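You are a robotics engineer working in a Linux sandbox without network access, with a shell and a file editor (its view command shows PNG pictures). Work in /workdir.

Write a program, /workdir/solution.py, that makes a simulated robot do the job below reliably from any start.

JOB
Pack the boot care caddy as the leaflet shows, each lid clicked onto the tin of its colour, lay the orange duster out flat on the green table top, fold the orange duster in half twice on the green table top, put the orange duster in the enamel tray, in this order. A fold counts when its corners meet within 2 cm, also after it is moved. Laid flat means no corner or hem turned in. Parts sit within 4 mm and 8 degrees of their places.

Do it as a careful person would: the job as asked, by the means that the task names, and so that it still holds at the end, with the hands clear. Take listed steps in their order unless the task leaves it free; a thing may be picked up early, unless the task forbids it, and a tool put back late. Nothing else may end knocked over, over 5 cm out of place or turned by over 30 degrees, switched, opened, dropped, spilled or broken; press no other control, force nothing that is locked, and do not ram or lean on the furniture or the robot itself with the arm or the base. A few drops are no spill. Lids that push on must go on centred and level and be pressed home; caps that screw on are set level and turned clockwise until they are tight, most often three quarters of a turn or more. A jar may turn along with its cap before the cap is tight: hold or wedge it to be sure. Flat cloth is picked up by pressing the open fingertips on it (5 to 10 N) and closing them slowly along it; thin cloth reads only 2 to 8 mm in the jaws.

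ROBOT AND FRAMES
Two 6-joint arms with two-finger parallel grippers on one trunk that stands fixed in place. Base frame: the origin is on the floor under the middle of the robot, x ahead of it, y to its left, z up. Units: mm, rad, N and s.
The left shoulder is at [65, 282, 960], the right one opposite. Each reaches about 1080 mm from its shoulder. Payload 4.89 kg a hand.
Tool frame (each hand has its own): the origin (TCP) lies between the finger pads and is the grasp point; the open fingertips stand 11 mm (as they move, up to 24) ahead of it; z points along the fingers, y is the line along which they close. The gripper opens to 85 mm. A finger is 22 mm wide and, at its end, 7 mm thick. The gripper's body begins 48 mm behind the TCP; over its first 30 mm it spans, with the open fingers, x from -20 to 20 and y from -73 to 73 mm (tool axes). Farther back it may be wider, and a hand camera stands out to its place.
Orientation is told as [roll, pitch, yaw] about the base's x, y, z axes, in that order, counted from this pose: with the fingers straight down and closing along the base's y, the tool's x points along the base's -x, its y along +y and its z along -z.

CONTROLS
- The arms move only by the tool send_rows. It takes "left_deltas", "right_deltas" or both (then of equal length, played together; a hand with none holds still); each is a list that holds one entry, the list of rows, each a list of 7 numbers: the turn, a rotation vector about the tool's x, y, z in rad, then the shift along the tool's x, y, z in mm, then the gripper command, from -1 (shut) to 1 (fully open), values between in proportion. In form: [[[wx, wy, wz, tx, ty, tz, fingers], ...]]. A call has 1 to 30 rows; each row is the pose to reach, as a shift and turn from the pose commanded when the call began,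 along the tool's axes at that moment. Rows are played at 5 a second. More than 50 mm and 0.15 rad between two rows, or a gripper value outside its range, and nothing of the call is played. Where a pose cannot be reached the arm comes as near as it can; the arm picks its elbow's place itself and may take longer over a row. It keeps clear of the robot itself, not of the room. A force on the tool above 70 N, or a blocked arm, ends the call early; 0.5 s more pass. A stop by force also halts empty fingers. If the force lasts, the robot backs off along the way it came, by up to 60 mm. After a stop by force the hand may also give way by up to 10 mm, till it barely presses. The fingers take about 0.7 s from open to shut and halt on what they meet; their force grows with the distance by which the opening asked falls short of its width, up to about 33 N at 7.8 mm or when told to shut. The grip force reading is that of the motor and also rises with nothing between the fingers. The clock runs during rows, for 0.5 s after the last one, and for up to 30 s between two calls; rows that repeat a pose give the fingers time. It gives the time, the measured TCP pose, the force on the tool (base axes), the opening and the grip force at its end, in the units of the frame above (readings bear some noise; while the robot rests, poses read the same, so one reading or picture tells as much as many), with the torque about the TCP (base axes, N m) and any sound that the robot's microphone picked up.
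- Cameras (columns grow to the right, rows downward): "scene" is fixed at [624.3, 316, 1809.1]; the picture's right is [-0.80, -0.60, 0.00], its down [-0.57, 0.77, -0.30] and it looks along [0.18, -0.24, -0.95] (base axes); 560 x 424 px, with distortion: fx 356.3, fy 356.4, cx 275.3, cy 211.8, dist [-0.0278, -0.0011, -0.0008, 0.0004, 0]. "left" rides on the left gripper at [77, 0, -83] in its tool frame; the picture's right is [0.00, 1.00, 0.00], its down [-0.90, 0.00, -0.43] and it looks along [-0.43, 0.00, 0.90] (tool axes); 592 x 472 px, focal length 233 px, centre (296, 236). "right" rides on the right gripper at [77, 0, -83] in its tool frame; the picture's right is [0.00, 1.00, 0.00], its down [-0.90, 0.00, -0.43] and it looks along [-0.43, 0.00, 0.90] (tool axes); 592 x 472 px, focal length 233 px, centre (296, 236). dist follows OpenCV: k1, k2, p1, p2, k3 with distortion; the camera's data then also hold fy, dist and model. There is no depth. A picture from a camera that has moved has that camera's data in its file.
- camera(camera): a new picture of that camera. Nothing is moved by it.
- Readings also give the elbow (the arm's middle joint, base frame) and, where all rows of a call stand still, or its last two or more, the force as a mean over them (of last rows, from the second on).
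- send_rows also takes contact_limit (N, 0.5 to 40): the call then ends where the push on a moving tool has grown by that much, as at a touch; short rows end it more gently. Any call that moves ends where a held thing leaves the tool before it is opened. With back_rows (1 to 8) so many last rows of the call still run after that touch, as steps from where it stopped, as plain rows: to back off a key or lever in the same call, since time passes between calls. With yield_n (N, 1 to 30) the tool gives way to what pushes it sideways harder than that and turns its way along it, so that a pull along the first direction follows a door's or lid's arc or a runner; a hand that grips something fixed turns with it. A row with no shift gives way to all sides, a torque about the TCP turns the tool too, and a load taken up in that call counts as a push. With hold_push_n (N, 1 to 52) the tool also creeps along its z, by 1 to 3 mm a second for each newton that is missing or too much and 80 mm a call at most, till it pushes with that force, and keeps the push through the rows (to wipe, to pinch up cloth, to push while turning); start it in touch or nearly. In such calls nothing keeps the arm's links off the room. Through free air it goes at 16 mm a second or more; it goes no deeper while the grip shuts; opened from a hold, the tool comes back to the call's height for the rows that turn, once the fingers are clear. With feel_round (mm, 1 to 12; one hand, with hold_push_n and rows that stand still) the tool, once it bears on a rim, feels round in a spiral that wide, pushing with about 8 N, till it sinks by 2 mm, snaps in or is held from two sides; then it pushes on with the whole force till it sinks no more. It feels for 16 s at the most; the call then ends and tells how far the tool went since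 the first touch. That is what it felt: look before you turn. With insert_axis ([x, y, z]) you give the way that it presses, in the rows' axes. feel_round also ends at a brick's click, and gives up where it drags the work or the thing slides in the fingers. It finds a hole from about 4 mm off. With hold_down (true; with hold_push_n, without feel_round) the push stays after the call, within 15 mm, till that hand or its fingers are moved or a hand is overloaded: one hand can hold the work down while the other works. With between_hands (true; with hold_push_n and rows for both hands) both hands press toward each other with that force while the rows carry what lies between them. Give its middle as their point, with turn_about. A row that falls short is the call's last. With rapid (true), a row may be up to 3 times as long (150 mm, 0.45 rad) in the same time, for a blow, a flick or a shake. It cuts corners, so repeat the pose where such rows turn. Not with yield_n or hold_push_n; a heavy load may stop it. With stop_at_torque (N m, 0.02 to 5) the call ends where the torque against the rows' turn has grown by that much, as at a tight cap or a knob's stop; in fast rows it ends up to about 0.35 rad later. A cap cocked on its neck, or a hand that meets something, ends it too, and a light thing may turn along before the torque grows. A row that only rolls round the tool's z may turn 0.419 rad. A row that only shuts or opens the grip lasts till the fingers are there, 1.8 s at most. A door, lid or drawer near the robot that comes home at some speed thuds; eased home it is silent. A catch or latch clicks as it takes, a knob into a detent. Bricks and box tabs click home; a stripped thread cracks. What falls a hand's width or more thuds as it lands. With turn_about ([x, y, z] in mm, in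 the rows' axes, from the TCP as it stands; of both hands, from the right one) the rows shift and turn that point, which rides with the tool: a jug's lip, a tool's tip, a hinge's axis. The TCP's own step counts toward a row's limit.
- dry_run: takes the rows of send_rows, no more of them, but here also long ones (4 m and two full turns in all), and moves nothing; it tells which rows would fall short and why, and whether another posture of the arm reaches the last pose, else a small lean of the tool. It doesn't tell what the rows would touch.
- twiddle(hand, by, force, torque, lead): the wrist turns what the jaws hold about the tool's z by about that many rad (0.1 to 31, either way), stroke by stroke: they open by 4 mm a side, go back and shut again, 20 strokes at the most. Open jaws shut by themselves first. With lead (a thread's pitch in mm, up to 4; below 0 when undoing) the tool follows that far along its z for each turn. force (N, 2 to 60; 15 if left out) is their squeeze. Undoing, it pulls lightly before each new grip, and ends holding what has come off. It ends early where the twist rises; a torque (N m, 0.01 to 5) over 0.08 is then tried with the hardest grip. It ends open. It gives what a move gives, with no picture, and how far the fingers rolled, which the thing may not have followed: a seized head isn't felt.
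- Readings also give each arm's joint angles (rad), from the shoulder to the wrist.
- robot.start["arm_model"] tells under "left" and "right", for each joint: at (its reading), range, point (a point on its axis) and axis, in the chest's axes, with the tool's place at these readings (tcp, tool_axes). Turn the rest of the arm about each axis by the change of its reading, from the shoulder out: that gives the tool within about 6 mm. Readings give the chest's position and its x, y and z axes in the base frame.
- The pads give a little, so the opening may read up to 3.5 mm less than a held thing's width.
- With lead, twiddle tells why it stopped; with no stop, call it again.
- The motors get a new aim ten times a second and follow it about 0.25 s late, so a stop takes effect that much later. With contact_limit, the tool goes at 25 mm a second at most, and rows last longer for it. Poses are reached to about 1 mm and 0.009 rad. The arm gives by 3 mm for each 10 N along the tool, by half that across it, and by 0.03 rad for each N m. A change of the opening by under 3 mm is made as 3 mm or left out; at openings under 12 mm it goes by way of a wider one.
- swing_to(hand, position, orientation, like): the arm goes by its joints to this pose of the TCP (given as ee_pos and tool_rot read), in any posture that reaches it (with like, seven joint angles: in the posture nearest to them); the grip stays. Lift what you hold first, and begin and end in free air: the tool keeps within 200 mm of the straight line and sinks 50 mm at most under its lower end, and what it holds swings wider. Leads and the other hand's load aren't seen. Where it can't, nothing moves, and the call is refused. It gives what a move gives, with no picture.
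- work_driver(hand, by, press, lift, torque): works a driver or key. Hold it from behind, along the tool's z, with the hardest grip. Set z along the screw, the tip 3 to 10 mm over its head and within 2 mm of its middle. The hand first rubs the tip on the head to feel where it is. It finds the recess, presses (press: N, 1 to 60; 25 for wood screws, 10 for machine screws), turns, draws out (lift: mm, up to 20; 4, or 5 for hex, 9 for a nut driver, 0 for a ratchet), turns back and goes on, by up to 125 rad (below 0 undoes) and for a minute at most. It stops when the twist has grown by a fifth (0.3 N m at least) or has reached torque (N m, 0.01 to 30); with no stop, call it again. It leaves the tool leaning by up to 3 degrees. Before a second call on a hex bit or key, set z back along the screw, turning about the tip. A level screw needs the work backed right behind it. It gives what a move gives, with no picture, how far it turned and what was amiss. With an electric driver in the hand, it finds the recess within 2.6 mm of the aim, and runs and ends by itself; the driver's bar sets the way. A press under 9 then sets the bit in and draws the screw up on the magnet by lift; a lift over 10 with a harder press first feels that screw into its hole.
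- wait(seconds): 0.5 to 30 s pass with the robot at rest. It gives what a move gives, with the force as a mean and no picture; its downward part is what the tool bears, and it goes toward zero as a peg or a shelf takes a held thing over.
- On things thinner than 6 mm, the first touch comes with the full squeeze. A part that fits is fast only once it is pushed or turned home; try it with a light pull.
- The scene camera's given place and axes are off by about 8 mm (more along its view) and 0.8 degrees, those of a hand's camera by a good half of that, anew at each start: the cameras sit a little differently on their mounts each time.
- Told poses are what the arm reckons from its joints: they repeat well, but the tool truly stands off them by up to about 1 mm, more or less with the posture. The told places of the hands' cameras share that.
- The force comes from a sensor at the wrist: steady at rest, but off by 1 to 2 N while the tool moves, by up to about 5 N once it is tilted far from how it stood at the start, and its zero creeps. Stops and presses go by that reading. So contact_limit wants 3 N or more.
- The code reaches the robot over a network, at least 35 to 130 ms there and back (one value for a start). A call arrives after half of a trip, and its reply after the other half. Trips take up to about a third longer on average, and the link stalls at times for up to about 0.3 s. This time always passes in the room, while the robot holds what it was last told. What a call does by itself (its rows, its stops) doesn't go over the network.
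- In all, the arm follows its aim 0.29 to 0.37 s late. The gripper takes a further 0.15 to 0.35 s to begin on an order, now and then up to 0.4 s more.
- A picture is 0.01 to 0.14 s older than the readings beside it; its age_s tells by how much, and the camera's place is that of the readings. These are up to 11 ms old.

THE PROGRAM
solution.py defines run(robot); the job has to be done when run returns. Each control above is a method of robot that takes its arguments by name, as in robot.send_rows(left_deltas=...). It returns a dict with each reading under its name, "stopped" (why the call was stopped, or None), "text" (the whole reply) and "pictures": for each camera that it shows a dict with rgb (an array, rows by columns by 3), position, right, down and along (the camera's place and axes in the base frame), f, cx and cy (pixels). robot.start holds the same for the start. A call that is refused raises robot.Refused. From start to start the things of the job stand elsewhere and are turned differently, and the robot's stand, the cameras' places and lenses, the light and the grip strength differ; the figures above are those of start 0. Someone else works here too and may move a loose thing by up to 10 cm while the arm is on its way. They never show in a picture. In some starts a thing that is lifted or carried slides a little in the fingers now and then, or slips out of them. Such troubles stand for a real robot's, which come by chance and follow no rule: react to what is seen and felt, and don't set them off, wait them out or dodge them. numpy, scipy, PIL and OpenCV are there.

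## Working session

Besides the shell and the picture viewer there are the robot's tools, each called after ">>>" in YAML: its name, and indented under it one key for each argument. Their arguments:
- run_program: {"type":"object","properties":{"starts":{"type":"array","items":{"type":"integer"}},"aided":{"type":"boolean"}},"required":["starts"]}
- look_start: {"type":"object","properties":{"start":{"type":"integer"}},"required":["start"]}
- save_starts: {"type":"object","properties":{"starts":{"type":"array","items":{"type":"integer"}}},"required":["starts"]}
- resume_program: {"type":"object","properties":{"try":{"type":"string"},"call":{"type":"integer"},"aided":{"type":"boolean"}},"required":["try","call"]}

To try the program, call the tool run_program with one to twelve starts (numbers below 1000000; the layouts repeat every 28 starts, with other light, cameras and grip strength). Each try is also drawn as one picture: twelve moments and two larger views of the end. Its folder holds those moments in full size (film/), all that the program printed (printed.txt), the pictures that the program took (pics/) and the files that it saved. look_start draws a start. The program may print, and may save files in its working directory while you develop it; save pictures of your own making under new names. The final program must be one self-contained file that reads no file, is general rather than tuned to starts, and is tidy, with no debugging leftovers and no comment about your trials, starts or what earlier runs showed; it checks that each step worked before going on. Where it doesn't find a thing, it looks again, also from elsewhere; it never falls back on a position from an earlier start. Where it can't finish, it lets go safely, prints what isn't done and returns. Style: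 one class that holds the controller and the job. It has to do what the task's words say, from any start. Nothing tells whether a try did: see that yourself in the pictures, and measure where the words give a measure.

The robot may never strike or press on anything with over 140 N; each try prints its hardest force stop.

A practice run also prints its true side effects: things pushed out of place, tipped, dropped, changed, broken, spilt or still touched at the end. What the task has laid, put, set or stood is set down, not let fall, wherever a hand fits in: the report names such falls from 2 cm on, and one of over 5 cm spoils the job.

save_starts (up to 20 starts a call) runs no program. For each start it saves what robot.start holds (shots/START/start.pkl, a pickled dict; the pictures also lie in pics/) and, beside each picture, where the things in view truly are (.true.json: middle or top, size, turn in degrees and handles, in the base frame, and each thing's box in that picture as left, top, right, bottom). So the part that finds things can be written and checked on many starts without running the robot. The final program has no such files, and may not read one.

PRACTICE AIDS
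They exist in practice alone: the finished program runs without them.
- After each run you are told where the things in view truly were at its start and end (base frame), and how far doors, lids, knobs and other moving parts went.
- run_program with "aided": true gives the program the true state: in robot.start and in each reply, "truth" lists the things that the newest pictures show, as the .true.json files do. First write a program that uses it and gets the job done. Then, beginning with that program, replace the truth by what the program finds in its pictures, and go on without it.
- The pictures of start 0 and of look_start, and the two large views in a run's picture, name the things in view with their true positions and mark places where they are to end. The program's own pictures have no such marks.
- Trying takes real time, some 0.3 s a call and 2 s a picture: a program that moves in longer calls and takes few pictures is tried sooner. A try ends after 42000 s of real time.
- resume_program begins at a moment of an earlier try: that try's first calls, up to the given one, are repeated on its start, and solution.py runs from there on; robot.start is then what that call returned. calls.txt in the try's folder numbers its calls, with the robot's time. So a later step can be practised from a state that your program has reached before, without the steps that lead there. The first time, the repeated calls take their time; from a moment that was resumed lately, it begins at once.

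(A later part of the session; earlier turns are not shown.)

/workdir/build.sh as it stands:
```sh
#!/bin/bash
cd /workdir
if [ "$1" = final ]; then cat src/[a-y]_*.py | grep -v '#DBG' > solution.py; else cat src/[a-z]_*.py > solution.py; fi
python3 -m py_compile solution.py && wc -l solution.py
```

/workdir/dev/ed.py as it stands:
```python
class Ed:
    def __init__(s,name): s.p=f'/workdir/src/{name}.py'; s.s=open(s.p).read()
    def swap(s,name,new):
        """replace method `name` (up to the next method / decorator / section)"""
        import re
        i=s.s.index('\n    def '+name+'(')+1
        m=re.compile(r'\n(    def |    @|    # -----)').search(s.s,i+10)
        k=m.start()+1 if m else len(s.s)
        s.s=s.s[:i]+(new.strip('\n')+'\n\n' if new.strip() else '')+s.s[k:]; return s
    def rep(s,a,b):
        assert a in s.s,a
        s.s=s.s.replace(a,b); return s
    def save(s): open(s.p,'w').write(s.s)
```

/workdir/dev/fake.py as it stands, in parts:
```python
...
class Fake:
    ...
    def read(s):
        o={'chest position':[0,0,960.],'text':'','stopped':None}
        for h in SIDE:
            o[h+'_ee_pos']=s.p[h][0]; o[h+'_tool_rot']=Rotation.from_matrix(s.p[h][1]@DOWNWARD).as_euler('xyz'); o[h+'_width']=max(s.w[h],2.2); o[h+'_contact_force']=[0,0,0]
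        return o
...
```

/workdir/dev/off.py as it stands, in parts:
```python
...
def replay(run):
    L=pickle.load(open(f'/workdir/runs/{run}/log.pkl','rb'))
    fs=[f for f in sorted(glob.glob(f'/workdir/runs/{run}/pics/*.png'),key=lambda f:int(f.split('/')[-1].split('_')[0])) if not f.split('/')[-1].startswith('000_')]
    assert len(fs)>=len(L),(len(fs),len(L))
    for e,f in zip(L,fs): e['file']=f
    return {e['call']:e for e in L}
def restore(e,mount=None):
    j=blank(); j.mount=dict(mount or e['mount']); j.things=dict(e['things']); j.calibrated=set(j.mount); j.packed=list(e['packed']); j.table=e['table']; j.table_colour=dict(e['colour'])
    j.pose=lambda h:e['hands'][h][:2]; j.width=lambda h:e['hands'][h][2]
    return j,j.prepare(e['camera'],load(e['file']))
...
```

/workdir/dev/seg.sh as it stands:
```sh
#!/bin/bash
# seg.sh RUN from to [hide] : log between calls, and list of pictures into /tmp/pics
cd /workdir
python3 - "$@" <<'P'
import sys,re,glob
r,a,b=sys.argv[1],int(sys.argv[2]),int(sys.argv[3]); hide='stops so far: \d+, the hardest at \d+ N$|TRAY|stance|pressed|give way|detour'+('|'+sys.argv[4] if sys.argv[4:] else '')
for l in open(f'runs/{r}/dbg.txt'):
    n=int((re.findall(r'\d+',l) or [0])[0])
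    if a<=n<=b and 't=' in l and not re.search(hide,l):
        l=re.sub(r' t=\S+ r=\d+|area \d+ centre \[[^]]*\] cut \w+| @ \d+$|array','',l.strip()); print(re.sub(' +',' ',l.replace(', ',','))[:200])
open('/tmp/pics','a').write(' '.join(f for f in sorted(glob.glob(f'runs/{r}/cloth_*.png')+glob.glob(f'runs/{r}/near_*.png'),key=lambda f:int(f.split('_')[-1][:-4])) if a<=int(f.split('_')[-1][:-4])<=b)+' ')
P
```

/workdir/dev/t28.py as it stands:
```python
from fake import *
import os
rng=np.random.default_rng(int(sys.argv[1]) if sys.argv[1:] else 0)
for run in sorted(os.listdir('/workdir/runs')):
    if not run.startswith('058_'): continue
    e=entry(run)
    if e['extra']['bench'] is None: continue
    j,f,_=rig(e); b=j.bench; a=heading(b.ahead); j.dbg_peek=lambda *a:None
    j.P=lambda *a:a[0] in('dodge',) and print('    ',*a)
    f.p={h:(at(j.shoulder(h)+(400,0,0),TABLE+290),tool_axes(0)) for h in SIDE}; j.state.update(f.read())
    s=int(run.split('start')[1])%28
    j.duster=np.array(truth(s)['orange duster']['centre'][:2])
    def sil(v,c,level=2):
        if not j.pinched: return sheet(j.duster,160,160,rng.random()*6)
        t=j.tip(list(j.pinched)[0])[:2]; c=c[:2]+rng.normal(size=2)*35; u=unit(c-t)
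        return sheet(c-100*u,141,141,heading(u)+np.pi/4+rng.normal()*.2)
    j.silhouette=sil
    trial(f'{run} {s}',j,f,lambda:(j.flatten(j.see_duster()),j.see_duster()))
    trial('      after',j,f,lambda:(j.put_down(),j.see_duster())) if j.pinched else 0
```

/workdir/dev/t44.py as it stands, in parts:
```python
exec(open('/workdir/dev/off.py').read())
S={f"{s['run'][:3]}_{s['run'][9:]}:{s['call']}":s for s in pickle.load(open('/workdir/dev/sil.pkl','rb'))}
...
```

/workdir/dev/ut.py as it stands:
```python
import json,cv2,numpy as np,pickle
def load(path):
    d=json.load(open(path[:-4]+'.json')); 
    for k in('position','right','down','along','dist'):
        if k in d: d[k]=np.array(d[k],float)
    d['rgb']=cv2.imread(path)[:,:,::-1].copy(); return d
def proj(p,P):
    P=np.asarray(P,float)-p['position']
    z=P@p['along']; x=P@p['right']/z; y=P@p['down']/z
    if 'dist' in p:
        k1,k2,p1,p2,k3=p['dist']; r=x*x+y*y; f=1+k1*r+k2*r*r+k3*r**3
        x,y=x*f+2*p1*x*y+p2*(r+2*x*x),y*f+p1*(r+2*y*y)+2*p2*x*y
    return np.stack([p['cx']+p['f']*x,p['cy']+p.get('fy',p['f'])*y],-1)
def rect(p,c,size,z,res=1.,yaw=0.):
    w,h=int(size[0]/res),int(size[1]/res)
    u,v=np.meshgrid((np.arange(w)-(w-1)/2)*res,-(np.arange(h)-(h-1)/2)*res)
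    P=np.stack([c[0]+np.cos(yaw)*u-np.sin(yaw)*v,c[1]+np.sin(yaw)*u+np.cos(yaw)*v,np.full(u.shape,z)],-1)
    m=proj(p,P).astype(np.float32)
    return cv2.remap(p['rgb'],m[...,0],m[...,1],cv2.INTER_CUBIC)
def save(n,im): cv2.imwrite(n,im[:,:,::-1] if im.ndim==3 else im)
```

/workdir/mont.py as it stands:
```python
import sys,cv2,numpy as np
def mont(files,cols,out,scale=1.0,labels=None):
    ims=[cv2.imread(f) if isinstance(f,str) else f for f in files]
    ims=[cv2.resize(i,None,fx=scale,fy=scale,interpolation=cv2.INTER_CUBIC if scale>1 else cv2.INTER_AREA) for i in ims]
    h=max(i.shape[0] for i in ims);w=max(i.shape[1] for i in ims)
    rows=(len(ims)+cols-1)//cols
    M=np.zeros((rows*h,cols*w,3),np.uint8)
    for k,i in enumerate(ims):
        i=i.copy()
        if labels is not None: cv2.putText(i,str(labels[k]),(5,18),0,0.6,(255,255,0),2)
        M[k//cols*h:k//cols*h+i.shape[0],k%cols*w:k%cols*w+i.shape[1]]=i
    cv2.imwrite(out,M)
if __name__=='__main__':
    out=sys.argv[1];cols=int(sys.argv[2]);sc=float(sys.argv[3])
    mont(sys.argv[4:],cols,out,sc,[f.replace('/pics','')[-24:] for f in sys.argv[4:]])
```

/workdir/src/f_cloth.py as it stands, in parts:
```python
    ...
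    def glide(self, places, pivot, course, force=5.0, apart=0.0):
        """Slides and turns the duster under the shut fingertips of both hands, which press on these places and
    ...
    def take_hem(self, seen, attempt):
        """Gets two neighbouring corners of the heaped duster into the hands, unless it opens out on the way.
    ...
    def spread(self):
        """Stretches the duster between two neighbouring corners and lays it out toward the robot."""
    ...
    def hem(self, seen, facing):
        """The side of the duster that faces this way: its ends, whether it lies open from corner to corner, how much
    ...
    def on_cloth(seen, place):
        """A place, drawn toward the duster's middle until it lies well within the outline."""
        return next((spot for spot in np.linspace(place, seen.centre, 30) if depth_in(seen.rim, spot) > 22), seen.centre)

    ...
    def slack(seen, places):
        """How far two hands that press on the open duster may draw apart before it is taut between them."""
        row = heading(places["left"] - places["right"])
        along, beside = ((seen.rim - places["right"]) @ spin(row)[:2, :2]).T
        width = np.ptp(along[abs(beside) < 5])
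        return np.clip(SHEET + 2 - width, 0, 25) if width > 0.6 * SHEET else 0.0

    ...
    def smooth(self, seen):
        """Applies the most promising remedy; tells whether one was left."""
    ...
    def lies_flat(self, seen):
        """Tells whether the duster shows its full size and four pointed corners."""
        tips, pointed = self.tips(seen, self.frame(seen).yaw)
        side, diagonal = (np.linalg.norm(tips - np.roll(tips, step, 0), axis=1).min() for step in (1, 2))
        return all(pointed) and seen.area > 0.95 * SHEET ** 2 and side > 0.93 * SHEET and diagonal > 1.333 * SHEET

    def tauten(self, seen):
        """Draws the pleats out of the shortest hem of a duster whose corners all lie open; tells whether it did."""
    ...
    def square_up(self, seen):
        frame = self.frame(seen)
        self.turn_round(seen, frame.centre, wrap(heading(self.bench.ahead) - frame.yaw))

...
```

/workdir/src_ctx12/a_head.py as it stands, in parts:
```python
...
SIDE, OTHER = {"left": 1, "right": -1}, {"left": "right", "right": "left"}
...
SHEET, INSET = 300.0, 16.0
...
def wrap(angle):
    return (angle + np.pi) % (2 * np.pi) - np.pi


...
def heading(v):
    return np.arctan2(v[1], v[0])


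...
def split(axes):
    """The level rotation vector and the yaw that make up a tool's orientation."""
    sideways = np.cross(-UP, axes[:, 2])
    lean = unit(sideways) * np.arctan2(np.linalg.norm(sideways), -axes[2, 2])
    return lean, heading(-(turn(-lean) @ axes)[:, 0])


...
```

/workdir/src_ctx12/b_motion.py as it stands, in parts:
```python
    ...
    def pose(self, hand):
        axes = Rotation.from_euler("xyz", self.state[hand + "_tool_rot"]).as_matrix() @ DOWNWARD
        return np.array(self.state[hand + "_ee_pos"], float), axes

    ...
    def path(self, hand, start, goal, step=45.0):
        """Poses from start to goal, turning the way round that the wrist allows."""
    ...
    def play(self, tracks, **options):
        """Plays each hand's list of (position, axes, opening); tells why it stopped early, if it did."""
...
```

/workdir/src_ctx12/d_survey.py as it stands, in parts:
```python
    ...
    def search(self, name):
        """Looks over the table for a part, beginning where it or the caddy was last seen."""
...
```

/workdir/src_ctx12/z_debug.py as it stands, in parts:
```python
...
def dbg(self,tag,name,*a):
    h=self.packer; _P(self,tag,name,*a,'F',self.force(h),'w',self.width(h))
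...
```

>>> resume_program:
  try: "071_start266"
  call: 211
  aided: true

```text
start 266: the program ran to its end; ended at 636 s after 118 calls; force stops 0; side effects: none; picture: runs/077_start266/film.png
truly, at the start (base frame, mm): boot care caddy middle [928.0, 141.0, 753.0], turned 104.0 degrees; black polish tin middle [721.0, 298.0, 757.0], turned 11.0 degrees; red polish tin middle [651.0, 220.0, 757.0], turned -103.0 degrees; green polish tin middle [751.0, 393.0, 757.0], turned -97.0 degrees; black shoe brush middle [749.0, 178.0, 757.0], turned -101.0 degrees; yellow shoe brush middle [862.0, 367.0, 757.0], turned -79.0 degrees; leather oil bottle middle [796.0, 82.0, 777.0], turned 53.0 degrees; black tin lid middle [649.0, 427.0, 746.0], turned -14.0 degrees; red tin lid middle [637.0, 298.0, 746.0], turned -176.0 degrees; green tin lid middle [675.0, 57.0, 746.0], turned -166.0 degrees; orange duster middle [956.0, -359.0, 762.0], its own corners [[1018.0, -285.0, 744.0], [1033.0, -343.0, 749.0], [842.0, -368.0, 741.0], [925.0, -268.0, 747.0]], 26% lying open; green table top top [850.0, -260.0, 740.0], turned -90.0 degrees; tray top [745.0, -221.0, 744.0], turned -105.0 degrees; enamel tray middle [745.0, -221.0, 752.0], turned -105.0 degrees; roller wing nut middle [790.0, -725.0, 883.0], turned -90.0 degrees; end collar middle [790.0, -725.0, 866.0], turned -90.0 degrees
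truly, at the end (base frame, mm): boot care caddy middle [966.0, 135.0, 753.0], turned 90.0 degrees; black polish tin middle [944.0, 43.0, 769.0], turned -19.0 degrees; red polish tin middle [944.0, 111.0, 769.0], turned -132.0 degrees; green polish tin middle [944.0, 179.0, 769.0], turned -126.0 degrees; black shoe brush middle [1001.0, 71.0, 769.0], turned 90.0 degrees; yellow shoe brush middle [1001.0, 196.0, 769.0], turned -90.0 degrees; leather oil bottle middle [943.0, 238.0, 789.0], turned 0.0 degrees; black tin lid middle [944.0, 43.0, 783.0], turned -56.0 degrees; red tin lid middle [944.0, 111.0, 783.0], turned 142.0 degrees; green tin lid middle [944.0, 179.0, 783.0], turned 177.0 degrees; orange duster middle [662.0, 55.0, 726.0], its own corners [[586.0, -92.0, 655.0], [581.0, 197.0, 655.0], [797.0, 204.0, 741.0], [794.0, -87.0, 743.0]], 73% lying open; green table top top [850.0, -260.0, 740.0], turned -90.0 degrees; tray top [745.0, -221.0, 744.0], turned -105.0 degrees; enamel tray middle [745.0, -221.0, 752.0], turned -105.0 degrees
```

```bash
cd /workdir; rm -f /tmp/pics; dev/seg.sh 077_start266 0 199 'glided|present|CLOTH' 2>/dev/null; tail -3 runs/077_start266/dbg.txt | cut -c1-200; python3 mont.py v/a.png 5 0.7 $(cat /tmp/pics)
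```

```text
2 frame -2.2 293 289 area 81.3 fill 0.863 blunt [1.6 2.4 8.3] [91. 93. 74.] 318
2 ROUND done 0 open 0.83 top 26.0 pairs [234. 251. 276. 284. 354. 386.]
2 side -2 49.4 0.0 282 True
2 side 88 64.1 1.0 246 False
2 side 178 50.5 1.0 270 False
2 side -92 50.5 0.3 251 False
2 SMOOTH turn_over -2 swing -178 [ 3.1 14.4]
12 SMOOTH turn_over -99 swing -82 [4. 6.1]
22 SMOOTH turn_over -168 swing -12 [ -5.9 -17.8]
32 clasp {'left': ([584.4,185.4]),'right': ([583.3,-80.5])} {'left': 1.2,'right': 1.25} 44
[42 t=488.6] stopped in row 4 (right hand): the held thing left the tool; the commanded pose is now the measured one
45 clasped left tip [584. 182.4 741.2] F [-1.7 -9.1 0.4] w 2.0 | right tip [583. -77.7 740.9] F [ 2.3 7.5 -2.1] w 1.6 |
55 frame 2.3 252 301 area 79.6 fill 0.946 blunt [3.9 2. 1.7 5.1] [83. 93. 89. 88.] juts 331
55 ROUND done 0 open 0.85 top 5.0 pairs [254. 261. 288. 293. 380. 396.]
55 side 2 57.3 0.0 292 True
55 side 92 14.6 0.0 234 False
55 side -178 70.3 0.0 291 True
55 side -88 9.5 0.0 249 False
55 SMOOTH turn_over -178 swing -2 [69.4 5.6]
65 clasp {'left': ([584.5,192.5]),'right': ([583.3,-76.3])} {'left': 1.15,'right': 1.25} 44
78 clasped left tip [584.6 192.1 741. ] F [-1.2 -0.8 0.3] w 0.0 | right tip [583.5 -76.3 741.3] F [ 2.6 -1.3 -2. ] w 0.0 |
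80 TROUBLE the duster's corners were not caught 0 ['finish_duster','flatten','smooth','turn_over','raise_hem','clasp']
83 frame 2.3 226 301 area 72.8 fill 0.964 blunt [1.9 1.7 2.3 3.7] [87. 96. 88. 90.] juts 336
83 ROUND done 0 open 0.76 top 6.0 pairs [238. 240. 286. 293. 369. 382.]
83 side 2 79.9 0.0 291 True
83 side 92 10.5 0.0 213 False
83 side -178 86.6 0.0 295 True
83 side -88 9.2 0.0 224 False
83 SMOOTH turn_over -178 swing -2 [90.9 -6.3]
93 SMOOTH turn_over 180 swing 0 [77.2 -2. ]
103 clasp {'left': ([584.5,188.5]),'right': ([583.3,-80.4])} {'left': 1.15,'right': 1.25} 44
116 clasped left tip [585. 188.1 741.1] F [-1.2 -0.2 0.2] w 0.0 | right tip [583.5 -80.5 741.3] F [ 2.1 -0.9 -1.8] w 0.0 |
118 TROUBLE the duster's corners were not caught 0 ['finish_duster','flatten','smooth','turn_over','raise_hem','clasp']
118 DONE 0
116 t=632 r=1006 clasped left tip [585.  188.1 741.1] F [-1.2 -0.2  0.2] w 0.0 | right tip [583.5 -80.5 741.3] F [ 2.1 -0.9 -1.8] w 0.0 |
118 t=636 r=1011 TROUBLE the duster's corners were not caught 0 ['finish_duster', 'flatten', 'smooth', 'turn_over', 'raise_hem', 'clasp']
118 t=636 r=1011 DONE 0
```

View /workdir/v/a.png

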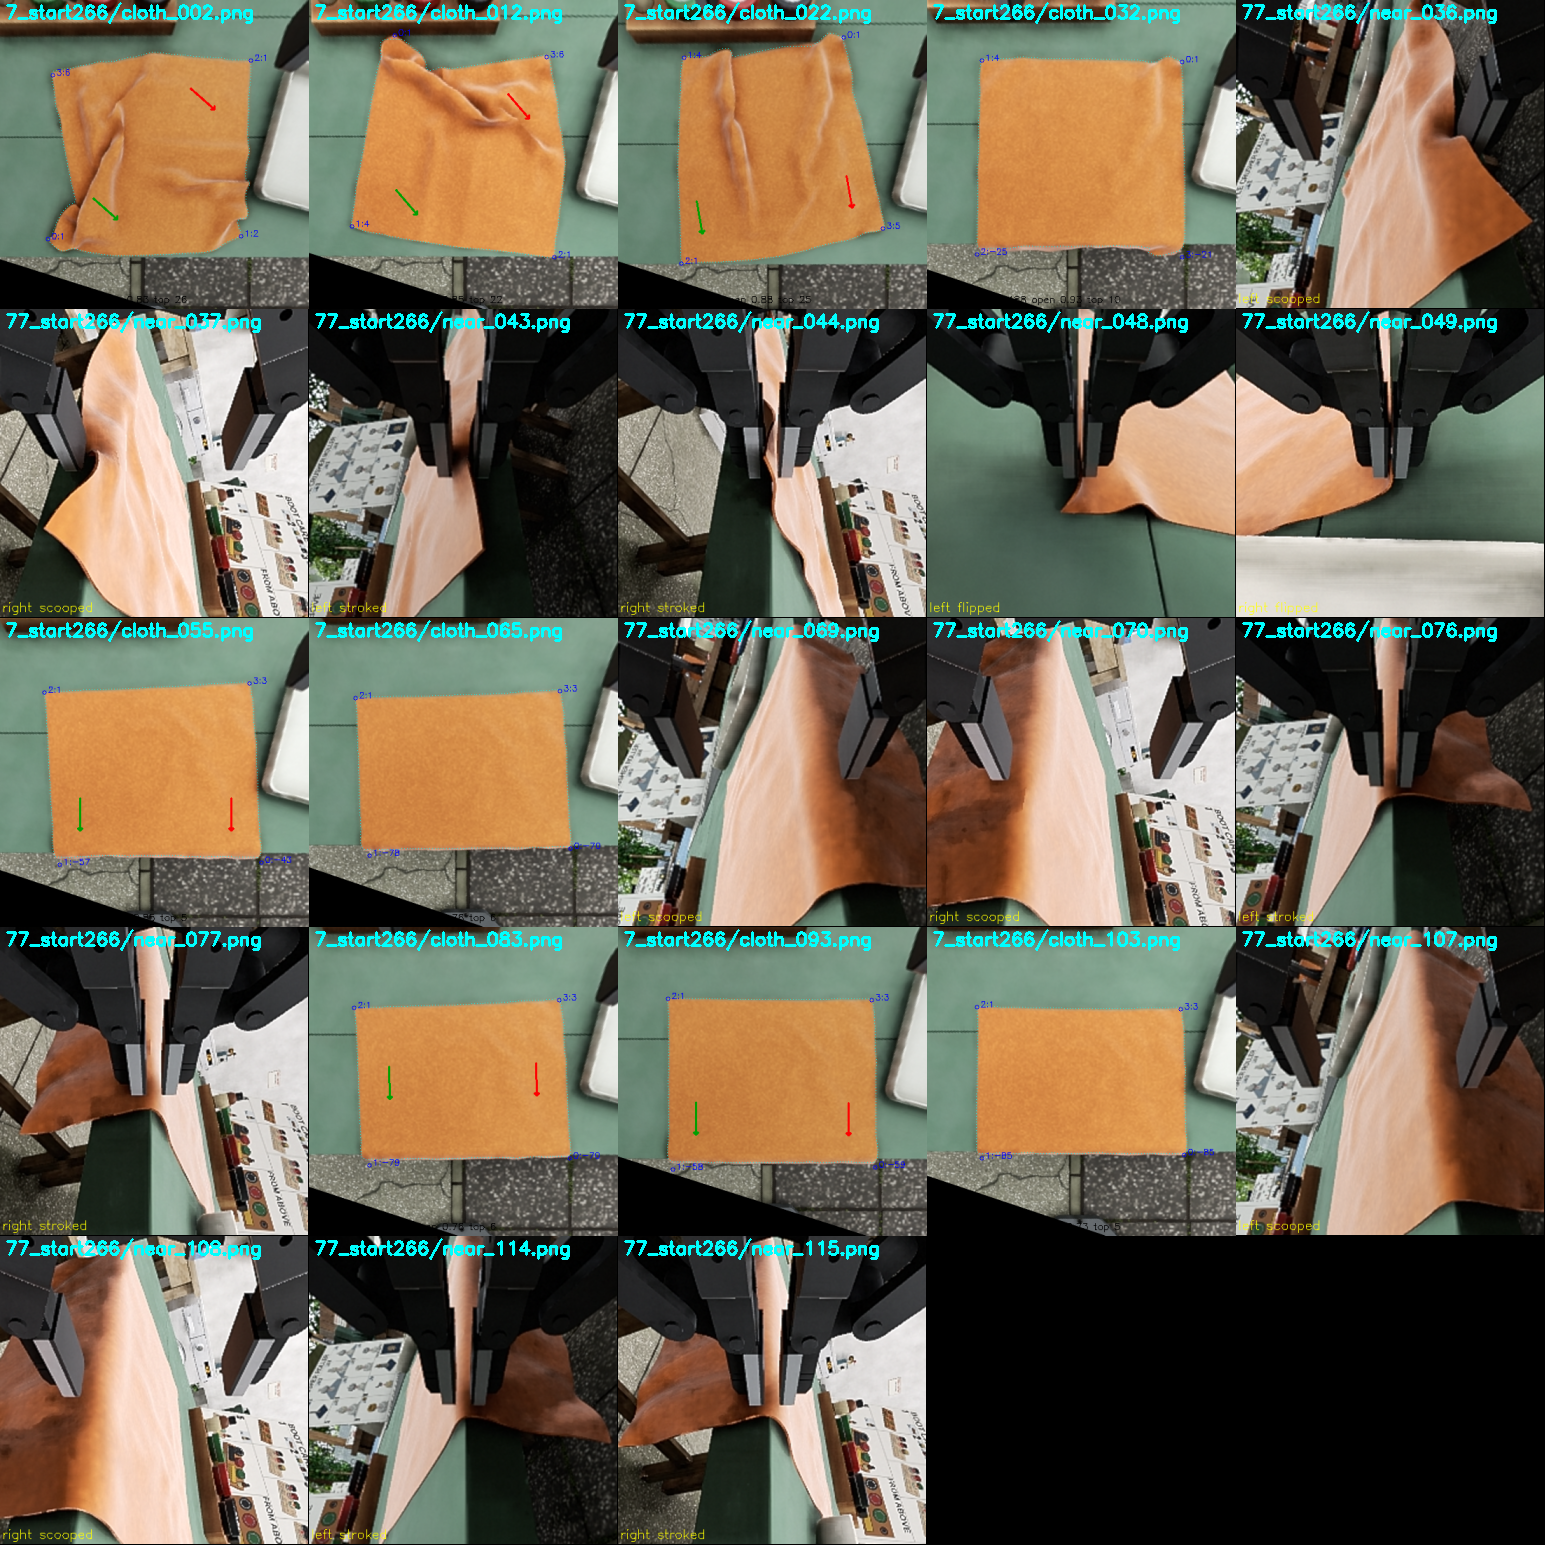

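```bash
cd /workdir; python3 - <<'P'
import sys; sys.path.insert(0,'dev')
from ed import Ed
e=Ed('f_cloth')
e.rep('''both stroke outward to uncurl loose corners
        before they shut
        on so many''','''both stroke outward to uncurl loose corners
        before they shut on so many''')
e.swap('wipe','''
    def draw_in(self, seen, frame, hem, wiping=False):
        """Slides the duster to the middle of the bench by its far side."""
        edge, ahead = self.bench.edge, self.bench.ahead
        places = {hand: self.on_cloth(seen, hem.middle + 85 * frame.ahead + side * (frame.width / 2 - 40) * frame.aside)
                  for hand, side in SIDE.items()}
        swing = wrap(heading(ahead) - frame.yaw)
        out = edge + (25 - min((place - hem.middle) @ frame.ahead for place in places.values())) * ahead
        self.glide(places, hem.middle, [(out, swing)] * 2 * wiping + [(self.bench.centre, swing)], apart=self.slack(seen, places))

    def wipe(self, seen, frame, hem):
        """Slides most of the duster out over the table's edge and back, which unrolls what is tucked under it."""
        self.draw_in(seen, frame, hem, wiping=True)
''')
e.rep("(170, 16, 0), (222, 12, -0.35)","(185, 16, 0), (236, 12, -0.35)").rep("(224, 12, -0.35)","(238, 12, -0.35)").rep("(248, 14, -0.2), (262, 40, 0)","(262, 14, -0.2), (274, 40, 0)")
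e.swap('flatten','''
    def flatten(self, seen):
        frame, heaped = self.frame(seen), seen.area < 0.56 * SHEET ** 2
        if self.lies_flat(seen):
            self.square_up(seen)
        elif not heaped and not self.misses and np.sum((seen.rim - self.bench.edge) @ self.bench.ahead < 0) > 120:
            self.draw_in(seen, frame, self.hem(seen, frame.yaw + np.pi))
        elif heaped or not (self.tauten(seen) or self.smooth(seen)):
            self.largest, self.tried = 0.0, []
            if self.take_hem(seen, next(self.lifts)):
                self.spread()
'''.replace(" and not self.misses"," and self.misses < 3"))
e.save()
Ed('b_motion').rep('''            if self.state["stopped"]:
                break
''','''            brushed = re.search(r"row (\\d+).*left the tool", self.state["text"])
            if brushed and self.bench and not self.pinched and first + int(brushed[1]) < count:
                return self.play({hand: track[first + int(brushed[1]):] for hand, track in tracks.items()}, **options)
            if self.state["stopped"]:
                break
''').rep('''        origins = {hand: self.pose(hand) for hand in SIDE}
        for first in range(0, max(map(len, tracks.values())), 30):''','''        origins, count = {hand: self.pose(hand) for hand in SIDE}, max(map(len, tracks.values()))
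        for first in range(0, count, 30):''').rep('''tells why it stopped early, if it did."""''','''tells why it stopped early, if it did.
        It goes on where only cloth that was not meant to be held has left the fingers."""''').save()
Ed('a_head').rep("import itertools\n","import itertools\nimport re\n").save()
P
./build.sh; cd dev; timeout 500 python3 t28.py 2>&1 | tail -5; cd ..;  rm -f /tmp/pics; dev/seg.sh 071_start273 176 600 >/dev/null 2>&1;  python3 mont.py v/a.png 8 0.45 $(cat /tmp/pics)
```

```text
2249 solution.py
058_start215 19: ok time 92s gap 45 cpu 3.1 
058_start219 23: ok time 91s gap 37 cpu 2.9 
058_start222 26: FAIL the hands cannot get at the duster ['flatten', 'take_hem', 'pinch_trailing', 'pinch', 'touch_down'] time 35s gap 149 cpu 1.2 
      after: ok time 11s gap 168 cpu 0.1 
058_start223 27: ok time 86s gap 47 cpu 2.8 
```

View /workdir/v/a.png

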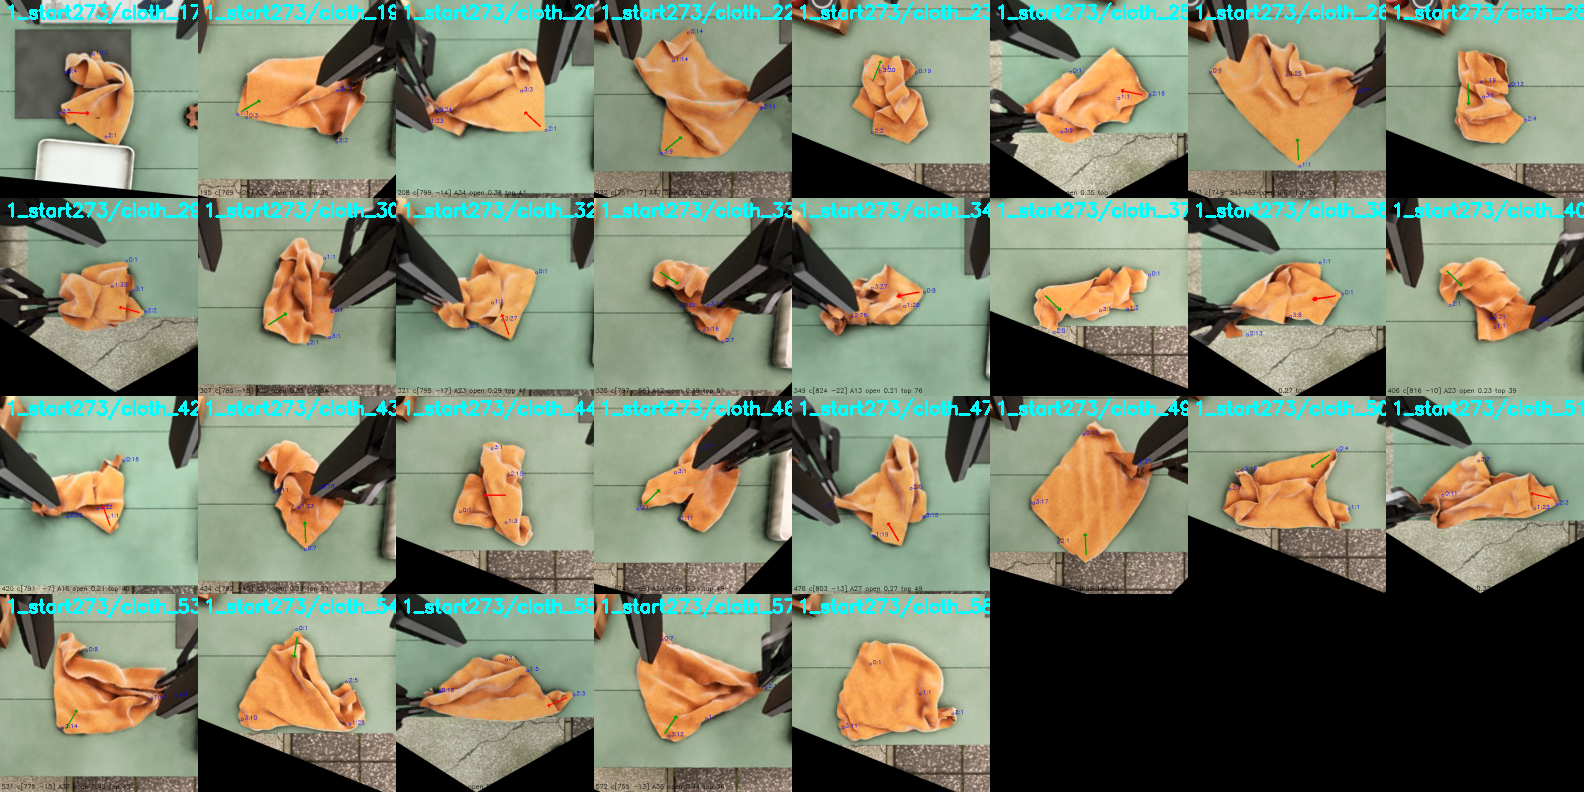

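```bash
cd /workdir; python3 - <<'P'
import sys; sys.path.insert(0,'dev')
from ed import Ed
e=Ed('f_cloth')
e.rep("self.frame(seen), seen.area < 0.56 * SHEET ** 2","self.frame(seen), seen.area < (0.38 if len(self.tried) < 2 else 0.56) * SHEET ** 2")
e.save()
P
grep -n "TOOK yellow" runs/071_start270/dbg.txt | cut -c1-200; awk '/SITS black brush/{f=1} f' runs/071_start270/dbg.txt | sed 's/ t=[0-9]* r=[0-9]*//' | cut -c1-190 | head -30; cat runs/071_start270/printed.txt; cat src/d_survey.py
```

```text
52:133 t=215 r=286 TOOK yellow brush pitch 30 hold [-32.7   0.   45.6] room 43.1 3.9 roll -1.5 w 27.9 err [-0.8  0.1  0. ] yaw -0.3 tilt 0.0/0 @133
60:160 t=250 r=326 TOOK yellow brush None err [   7.6 -752.   -20. ] yaw 21.8 tilt 0.0/11 @160
61:160 t=250 r=326 TOOK yellow brush None err [   7.6 -752.   -20. ] yaw 21.8 tilt 0.0/11 @160
62:160 t=250 r=326 TOOK yellow brush None err [   7.6 -752.   -20. ] yaw 21.8 tilt 0.0/11 @160
128  SITS black brush e 0.45 s 0.93 shown 1.00 col 1.00 d [ 0.3 -1.4  0. ] err [-0.2  1.   0. ] yaw 0.3 tilt 0.0/0 @128
133 TOOK yellow brush pitch 30 hold [-32.7   0.   45.6] room 43.1 3.9 roll -1.5 w 27.9 err [-0.8  0.1  0. ] yaw -0.3 tilt 0.0/0 @133
135  inhand yellow brush e 1.24 s 0.37 d [ 2.4 -0.  -1.4] 0.0 | e 0.16 s 1.00 d [-13.9   0.   17.5] -6.6 | exp err [-0.4 -0.6  0.1] yaw -0.1 tilt 1.6/2 @135
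135  caddy ('sup 0.97 shown 0.25', 'err [0.1 0.1 0. ] yaw 0.3 tilt 0.0/0 @135')
138 touch yellow brush [ 0.1 -0.6  0.3] F [ 0.3 -0.1  4.6] w 27.9
142  caddy ('sup 0.97 shown 0.29', 'err [0.2 0.1 0. ] yaw 0.2 tilt 0.0/0 @142')
142  SITS yellow brush e 0.74 s 0.52 shown 1.00 col 0.90 d [3.1 2.2 0. ] err [ 7.6 15.7 -8. ] yaw 0.2 tilt 0.0/11 @142
144  caddy ('sup 0.93 shown 0.31', 'err [0.2 0.5 0. ] yaw 0.3 tilt 0.0/0 @144')
144  SITS yellow brush e 0.71 s 0.61 shown 1.00 col 0.84 d [2.6 1.7 0. ] err [ 7.7 16.2 -8. ] yaw 0.3 tilt 0.0/11 @144
160 TOOK yellow brush None err [   7.6 -752.   -20. ] yaw 21.8 tilt 0.0/11 @160
160 TOOK yellow brush None err [   7.6 -752.   -20. ] yaw 21.8 tilt 0.0/11 @160
160 TOOK yellow brush None err [   7.6 -752.   -20. ] yaw 21.8 tilt 0.0/11 @160
Not done: pack the caddy, lay the duster flat, fold it once, fold it again, put it in the tray
    # ---------------------------------------------------------------- looking round

    def look(self, camera):
        return self.prepare(camera, self.robot.camera(camera=camera)["pictures"][camera])

    def look_at(self, hand, target, distance, twist=0.0, opening=None):
        """Takes a picture of a place from above, with the hand twisted so far from the arm's heading."""
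        bearing = self.posture(hand, (target, tool_axes(0)))[1]
        outward = spin(bearing)[:, 1]
        for lean in np.radians(np.arange(0, 60, 4)):
            axes = turn(-lean * outward) @ tool_axes(bearing + twist)
            pose = target - axes @ (distance * np.array([-0.17, 0, 0.985]) + LENS), axes
            pose = raised(pose, max(TABLE + 135 - pose[0][2], 0))
            if self.reaches(hand, pose, 5):
                break
        while self.table and self.room(pose, 85, {}) < 25:
            pose = pose[0] - 10 * self.table.axes[:, 1], pose[1]
        self.travel(hand, pose, TABLE + 135, opening=opening, settle=2)
        return self.look(hand)

    def bare_table(self, views, places):
        """Where any of the views shows the green of the table."""
        bare = np.zeros(places.shape[:2], bool)
        for view in views:
            tone, shown = self.plan_view(view, places, TABLE)
            green = shown & (self.likeness(tone, "table") > 0.8)
            bare |= ndimage.binary_opening(green, iterations=2)
        return bare

    def map_table(self, views):
        """Finds the table top as a rectangle, its second axis pointing to the back, where the caddy stands."""
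        places = self.grid((700, 0), 900, 5)
        labels, count = ndimage.label(ndimage.binary_closing(self.bare_table(views, places), iterations=2))
        if not count:
            return
        spots = places[labels == 1 + np.argmax(np.bincount(labels.ravel())[1:])]
        _, (first, second), degrees = cv2.minAreaRect(spots.astype(np.float32))
        axes = spin(np.radians(degrees + 90 * (second > first)))
        middle = np.median(spots, 0)
        behind = self.things[CADDY][0][:2] - middle if CADDY in self.things else middle
        axes = axes @ spin(np.pi * (behind @ axes[:2, 1] < 0))
        low, high = np.percentile(spots @ axes[:2, :2], (0.05, 99.95), axis=0)
        if CADDY in self.things:
            low[1] = np.percentile(spots @ axes[:2, 1], 0.7)
            high[1] = low[1] + TABLE_DEPTH
        self.table = SimpleNamespace(axes=axes, low=low, high=high, back=high[1])

    def on_table(self, place, margin=0):
        if self.table is None:
            return True
        local = (place @ self.table.axes)[:2]
        return bool(np.all(local > self.table.low - margin) and np.all(local < self.table.high + margin))

    def calibrate(self, hand, sightings):
        """Finds how a hand's camera sits on its mount from things that it saw from several sides."""
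        groups = []
        for name, fit in sightings:
            group = next((g for g in groups if g[0] == name and np.linalg.norm(g[1][0].pose[0] - fit.pose[0]) < 22
                          and (name != CADDY or g[1][0].pose[1][:, 0] @ fit.pose[1][:, 0] > 0.99)), None)
            if group:
                group[1].append(fit)
            else:
                groups.append((name, [fit]))

        def misfit(values):
            errors = [values[:3] / 20, values[3:6] / 0.04]
            for (name, fits), (dx, dy, yaw) in zip(groups, values[6:].reshape(-1, 3)):
                errors.append([0.01 * yaw])
                for fit in fits:
                    axes = spin(yaw) @ fits[0].pose[1] if name == CADDY else fit.pose[1]
                    points = fits[0].pose[0] + (dx, dy, 0) + fit.local @ axes.T
                    pixels = self.project(fit.view, points, self.camera_pose(fit.view, values[:6]))
                    errors.append(fit.trust * np.sum((pixels - fit.pixels) * fit.normals, 1))
            return np.concatenate(errors)

        start = np.concatenate([self.mount.get(hand, np.zeros(6)), np.zeros(3 * len(groups))])
        for scale in (2.0, 0.4):
            start = least_squares(misfit, start, loss="cauchy", f_scale=scale, x_scale="jac", max_nfev=15).x
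        self.mount[hand] = start[:6]

    def find_caddy(self, views):
        """Goes to look at the likeliest places of the caddy until it is seen well."""
        guesses = [guess for view in views for guess in self.guess_blocks(view, CADDY, (700, 0), 700)
                   if self.on_table(guess[1])]
        places = [guess[1] for guess in sorted(guesses, key=lambda guess: -guess[0])]
        tried = []
        for place in places[:6] + self.table_spots():
            if any(np.linalg.norm(place - other) < 90 for other in tried):
                continue
            tried.append(place)
            hand = "left" if place[1] > 0 else "right"
            view = self.look_at(hand, place, 290, opening=85)
            fits = []
            for depth in (0, -7, 7, -14, 14, -21, 21):
                self.mount[hand] = np.array([0, 0, depth, 0, 0, 0], float)
                self.aim(view)
                fits += [(fit, self.mount[hand]) for fit in self.detect(view, [CADDY], place, 300).values()]
                if fits and fits[-1][0].merit > 0.9:
                    break
            fit, self.mount[hand] = max(fits, key=lambda pair: pair[0].merit, default=(None, np.zeros(6)))
            self.aim(view)
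            if fit and fit.merit > 0.68:
                self.things[CADDY] = fit.pose
                return view
        return None

    def table_spots(self):
        """Places from which the table within the arms' reach can be searched."""
        spots = [at((x, y), TABLE) for y in range(-600, 700, 200) for x in range(350, 1000, 200)]
        return [spot for spot in spots if self.on_table(spot, 30)]

    def survey(self):
        """Finds the table, the caddy and its parts, and calibrates the camera of the hand that packs."""
        views = [self.prepare(camera, picture) for camera, picture in self.state["pictures"].items()]
        self.map_table(views)
        first = self.find_caddy(views)
        if first is None:
            return False
        hand = self.packer = "left" if self.things[CADDY][0][1] > 0 else "right"
        self.park(OTHER[hand])
        views.append(first)
        self.map_table(views)
        along, backward = self.table.axes[:, 0], self.table.axes[:, 1]
        caddy = self.things[CADDY][0]
        front = caddy + backward * (self.table.low[1] + 150 - caddy @ backward)
        inward = along * np.sign((self.table.low[0] + self.table.high[0]) / 2 - caddy @ along)
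        for shift, twist in ((0, 1.4), (230, 0.0), (100, -1.4)):
            views.append(self.look_at(hand, front + shift * inward, 270, twist))
        self.map_table(views)
        own = [view for view in views if view.camera == hand]
        for _ in range(2):
            sightings = []
            for view in own:
                self.aim(view)
                sightings += self.detect(view, [CADDY, *SEATS], front + 100 * inward + 80 * backward, 400).items()
            self.calibrate(hand, [(name, fit) for name, fit in sightings
                                  if shape_of(name) in ("caddy", "lid", "tin") and fit.merit > 0.65])
        for name, fit in sorted(sightings, key=lambda sighting: sighting[1].merit * sighting[1].shown):
            self.things[name] = fit.pose
        for name in SEATS:
            if name not in self.things:
                self.search(name)
        return True

    def update(self, view, centre, reach, wanted):
        """Brings the places of the loose parts up to date from a view; tells whether it shows the wanted one."""
        found = self.detect(view, [name for name in SEATS if name not in self.packed], centre, reach)
        for name, fit in found.items():
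            if fit.shown > 0.7 if name == wanted else fit.shown > 0.9 and fit.merit > 0.75:
                self.things[name] = fit.pose
        return wanted in found and found[wanted].shown > 0.7

    def search(self, name):
        """Looks over the table for a part, beginning where it or the caddy was last seen."""
        last = self.things.pop(name, self.things[CADDY])[0]
        spots = sorted(self.table_spots(), key=lambda spot: np.linalg.norm(spot - last))
        for spot in [at(last, TABLE)] + spots[:8]:
            if self.update(self.look_at(self.packer, spot, 270, opening=85), spot, 300, name):
                return True
        return False
```

```bash
cd /workdir; cat > dev/t46.py <<'P'
exec(open('/workdir/dev/off.py').read())
ims=[]
for k in sys.argv[1:]:
    r,c=k.split(':'); R=replay(r); c=min(R,key=lambda n:(abs(n-int(c)),-n)); e=R[c]; j,v=restore(e)
    im=np.ascontiguousarray(np.asarray(v.lens['rgb'])[::-1,::-1,::-1][20:340,126:466])
    ims.append(cv2.putText(cv2.resize(im,None,fx=1.15,fy=1.15,interpolation=cv2.INTER_CUBIC),f'{r}:{c}',(2,12),0,.45,(0,255,255),1))
ims+=[0*ims[0]]*(-len(ims)%4)
cv2.imwrite('/workdir/v/a.png',np.vstack([np.hstack(ims[i:i+4]) for i in range(0,len(ims),4)]))
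P
python3 dev/t46.py 071_start270:135 071_start270:142 068_start224:29 068_start224:36 068_start231:118 068_start231:126 068_start226:139 068_start226:146
python3 - <<'P'
import re,glob,numpy as np
# in-hand estimates against truth
rows=[]
for d in sorted(glob.glob('/workdir/runs/0[3-7]*/dbg.txt')):
    for l in open(d):
        m=re.search(r'^\s*(\d+) .*inhand (\w+ \w+) e (\S+) s (\S+) d \[(.*?)\] \S+ \| e (\S+) s (\S+) d \[(.*?)\] (\S+) \| exp err \[(.*?)\] yaw \S+ tilt (\S+)',l)
        if m:
            est=np.array(m[8].split(),float); tr=np.array(m[10].split(),float); firm=float(m[3])<float(m[6])+(0.35 if m[2]=='black brush' else .15)
            if (not firm and np.linalg.norm(est)>3) or np.linalg.norm(tr)>3: print(d.split('/')[-2],m[1],m[2],'firm' if firm else 'LOOSE',m[3],m[6],m[7],est,m[9],'true',tr,m[11])
            rows.append(1)
print(len(rows))
P
```

```text
044_start200 141 oil bottle LOOSE 0.89 0.62 0.75 [-0.3 -0.   2.9] -0.2 true [ 0.1 -0.3  3.2] 0.3/0
044_start201 112 black brush LOOSE 0.56 0.09 1.00 [-4.1 -0.2  6.9] 1.1 true [-1.6 -1.6  3.4] 6.2/6
044_start203 126 black brush firm 0.68 0.35 0.95 [ 0.4 -0.1  2.6] -3.0 true [0.2 3.3 2.3] 0.4/1
044_start203 134 black brush LOOSE 0.51 0.15 1.00 [-8.7  0.5  0.7] -8.4 true [-0.6  7.1  0.7] 0.5/8
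044_start223 121 black brush LOOSE 0.60 0.20 0.99 [-3.8 -0.1  2.3] -1.1 true [ 0.2 -1.2 -0.7] 0.2/0
058_start196 76 red lid LOOSE 0.64 0.17 1.00 [-0.7 -0.2  3.2] -2.0 true [-1.1  0.5  3.5] 0.2/2
058_start196 112 black brush LOOSE 0.51 0.14 0.96 [-7.4  0.  -1.9] -7.8 true [-0.6  1.   0.1] 0.1/1
058_start200 30 red tin LOOSE 0.92 0.11 1.00 [ 2.7 -0.   2.2] -1.1 true [ 2.6 -1.2  2.5] 0.2/0
058_start200 112 black brush LOOSE 1.05 0.25 0.90 [-15.7  -0.9   0.7] -13.1 true [-0.  -1.1 -1.3] 1.5/2
058_start200 120 black brush firm 0.78 0.45 0.78 [-22.5  -0.1  -0.7] -16.0 true [ -1.5 -12.    5.2] 6.5/11
058_start200 128 black brush firm 0.59 0.35 0.81 [-23.5  -0.4   7. ] -35.7 true [ -1.7 -12.    4.4] 6.9/11
058_start200 136 black brush LOOSE 0.70 0.31 0.88 [ 1.3 -1.1 11.3] 5.4 true [ -1.7 -17.4   2.3] 3.2/11
058_start205 140 oil bottle LOOSE 0.52 0.35 0.86 [-1.7  0.1  3.7] 0.9 true [ 0.7 -0.2  0.6] 0.3/1
058_start215 128 black brush firm 0.60 0.29 0.89 [ 1.6 -0.   3.3] -3.8 true [-0.7  1.8  3. ] 0.3/1
058_start223 112 black brush firm 0.40 0.17 1.00 [-4.5 -0.   2.5] -0.9 true [ 0.2 -3.1 -0.1] 0.3/0
068_start225 16 black tin LOOSE 0.82 0.22 0.91 [ 4.  -0.5 -3.7] -7.6 true [-0.5  1.1  0.5] 0.2/0
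068_start225 107 green lid LOOSE 0.89 0.11 1.00 [-0.2 -0.2  3.4] -0.7 true [-0.3  0.7  3.6] 0.2/1
068_start228 16 black tin LOOSE 0.64 0.17 0.91 [-2.9  0.2  1.4] -5.7 true [-1.2  0.4  0.7] 0.2/4
068_start240 126 yellow brush LOOSE 0.39 0.07 1.00 [-5.9 -0.1 -4.4] -3.7 true [-0.8 -0.6 -0.3] 0.3/1
068_start251 141 oil bottle LOOSE 0.54 0.32 0.96 [-2.6 -0.3  2.8] 0.4 true [-0.7  1.5 -0.5] 0.2/0
071_start255 76 red lid LOOSE 0.85 0.16 1.00 [-0.8  0.1  3.3] -1.0 true [ 0.2 -0.1  2.9] 0.1/1
071_start255 112 black brush firm 0.51 0.19 0.94 [-2.7 -0.1  1.5] -0.5 true [-1.  -2.8  0.5] 5.9/6
071_start258 16 black tin LOOSE 1.05 0.22 1.00 [ 2.2 -0.2 -2.3] -7.8 true [ 0.7 -0.7  0. ] 0.5/1
071_start264 112 black brush firm 0.54 0.48 0.81 [-5.5  0.1 -0.1] -0.7 true [-1.5 -5.6  0.7] 7.4/7
071_start269 141 oil bottle LOOSE 0.66 0.47 0.82 [-1.9  0.2  4. ] 1.9 true [0.7 0.9 0. ] 0.1/0
071_start270 30 red tin LOOSE 0.67 0.11 1.00 [-1.1  0.3  3.3] -1.5 true [-0.7  0.2  2.3] 0.2/0
071_start270 135 yellow brush LOOSE 1.24 0.16 1.00 [-13.9   0.   17.5] -6.6 true [-0.4 -0.6  0.1] 1.6/2
071_start272 112 black brush LOOSE 0.72 0.17 0.94 [-1.6  0.3  2.9] -2.4 true [ 0.3 -1.4  0.5] 9.1/9
071_start273 121 black brush LOOSE 0.66 0.31 0.94 [-7.2  0.1 -0. ] -5.1 true [-0.3 -1.2 -0.9] 6.3/7
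071_start273 139 yellow brush LOOSE 0.60 0.11 1.00 [3.  0.4 0.3] 3.2 true [-0.6 -0.7  2. ] 7.8/8
421
```

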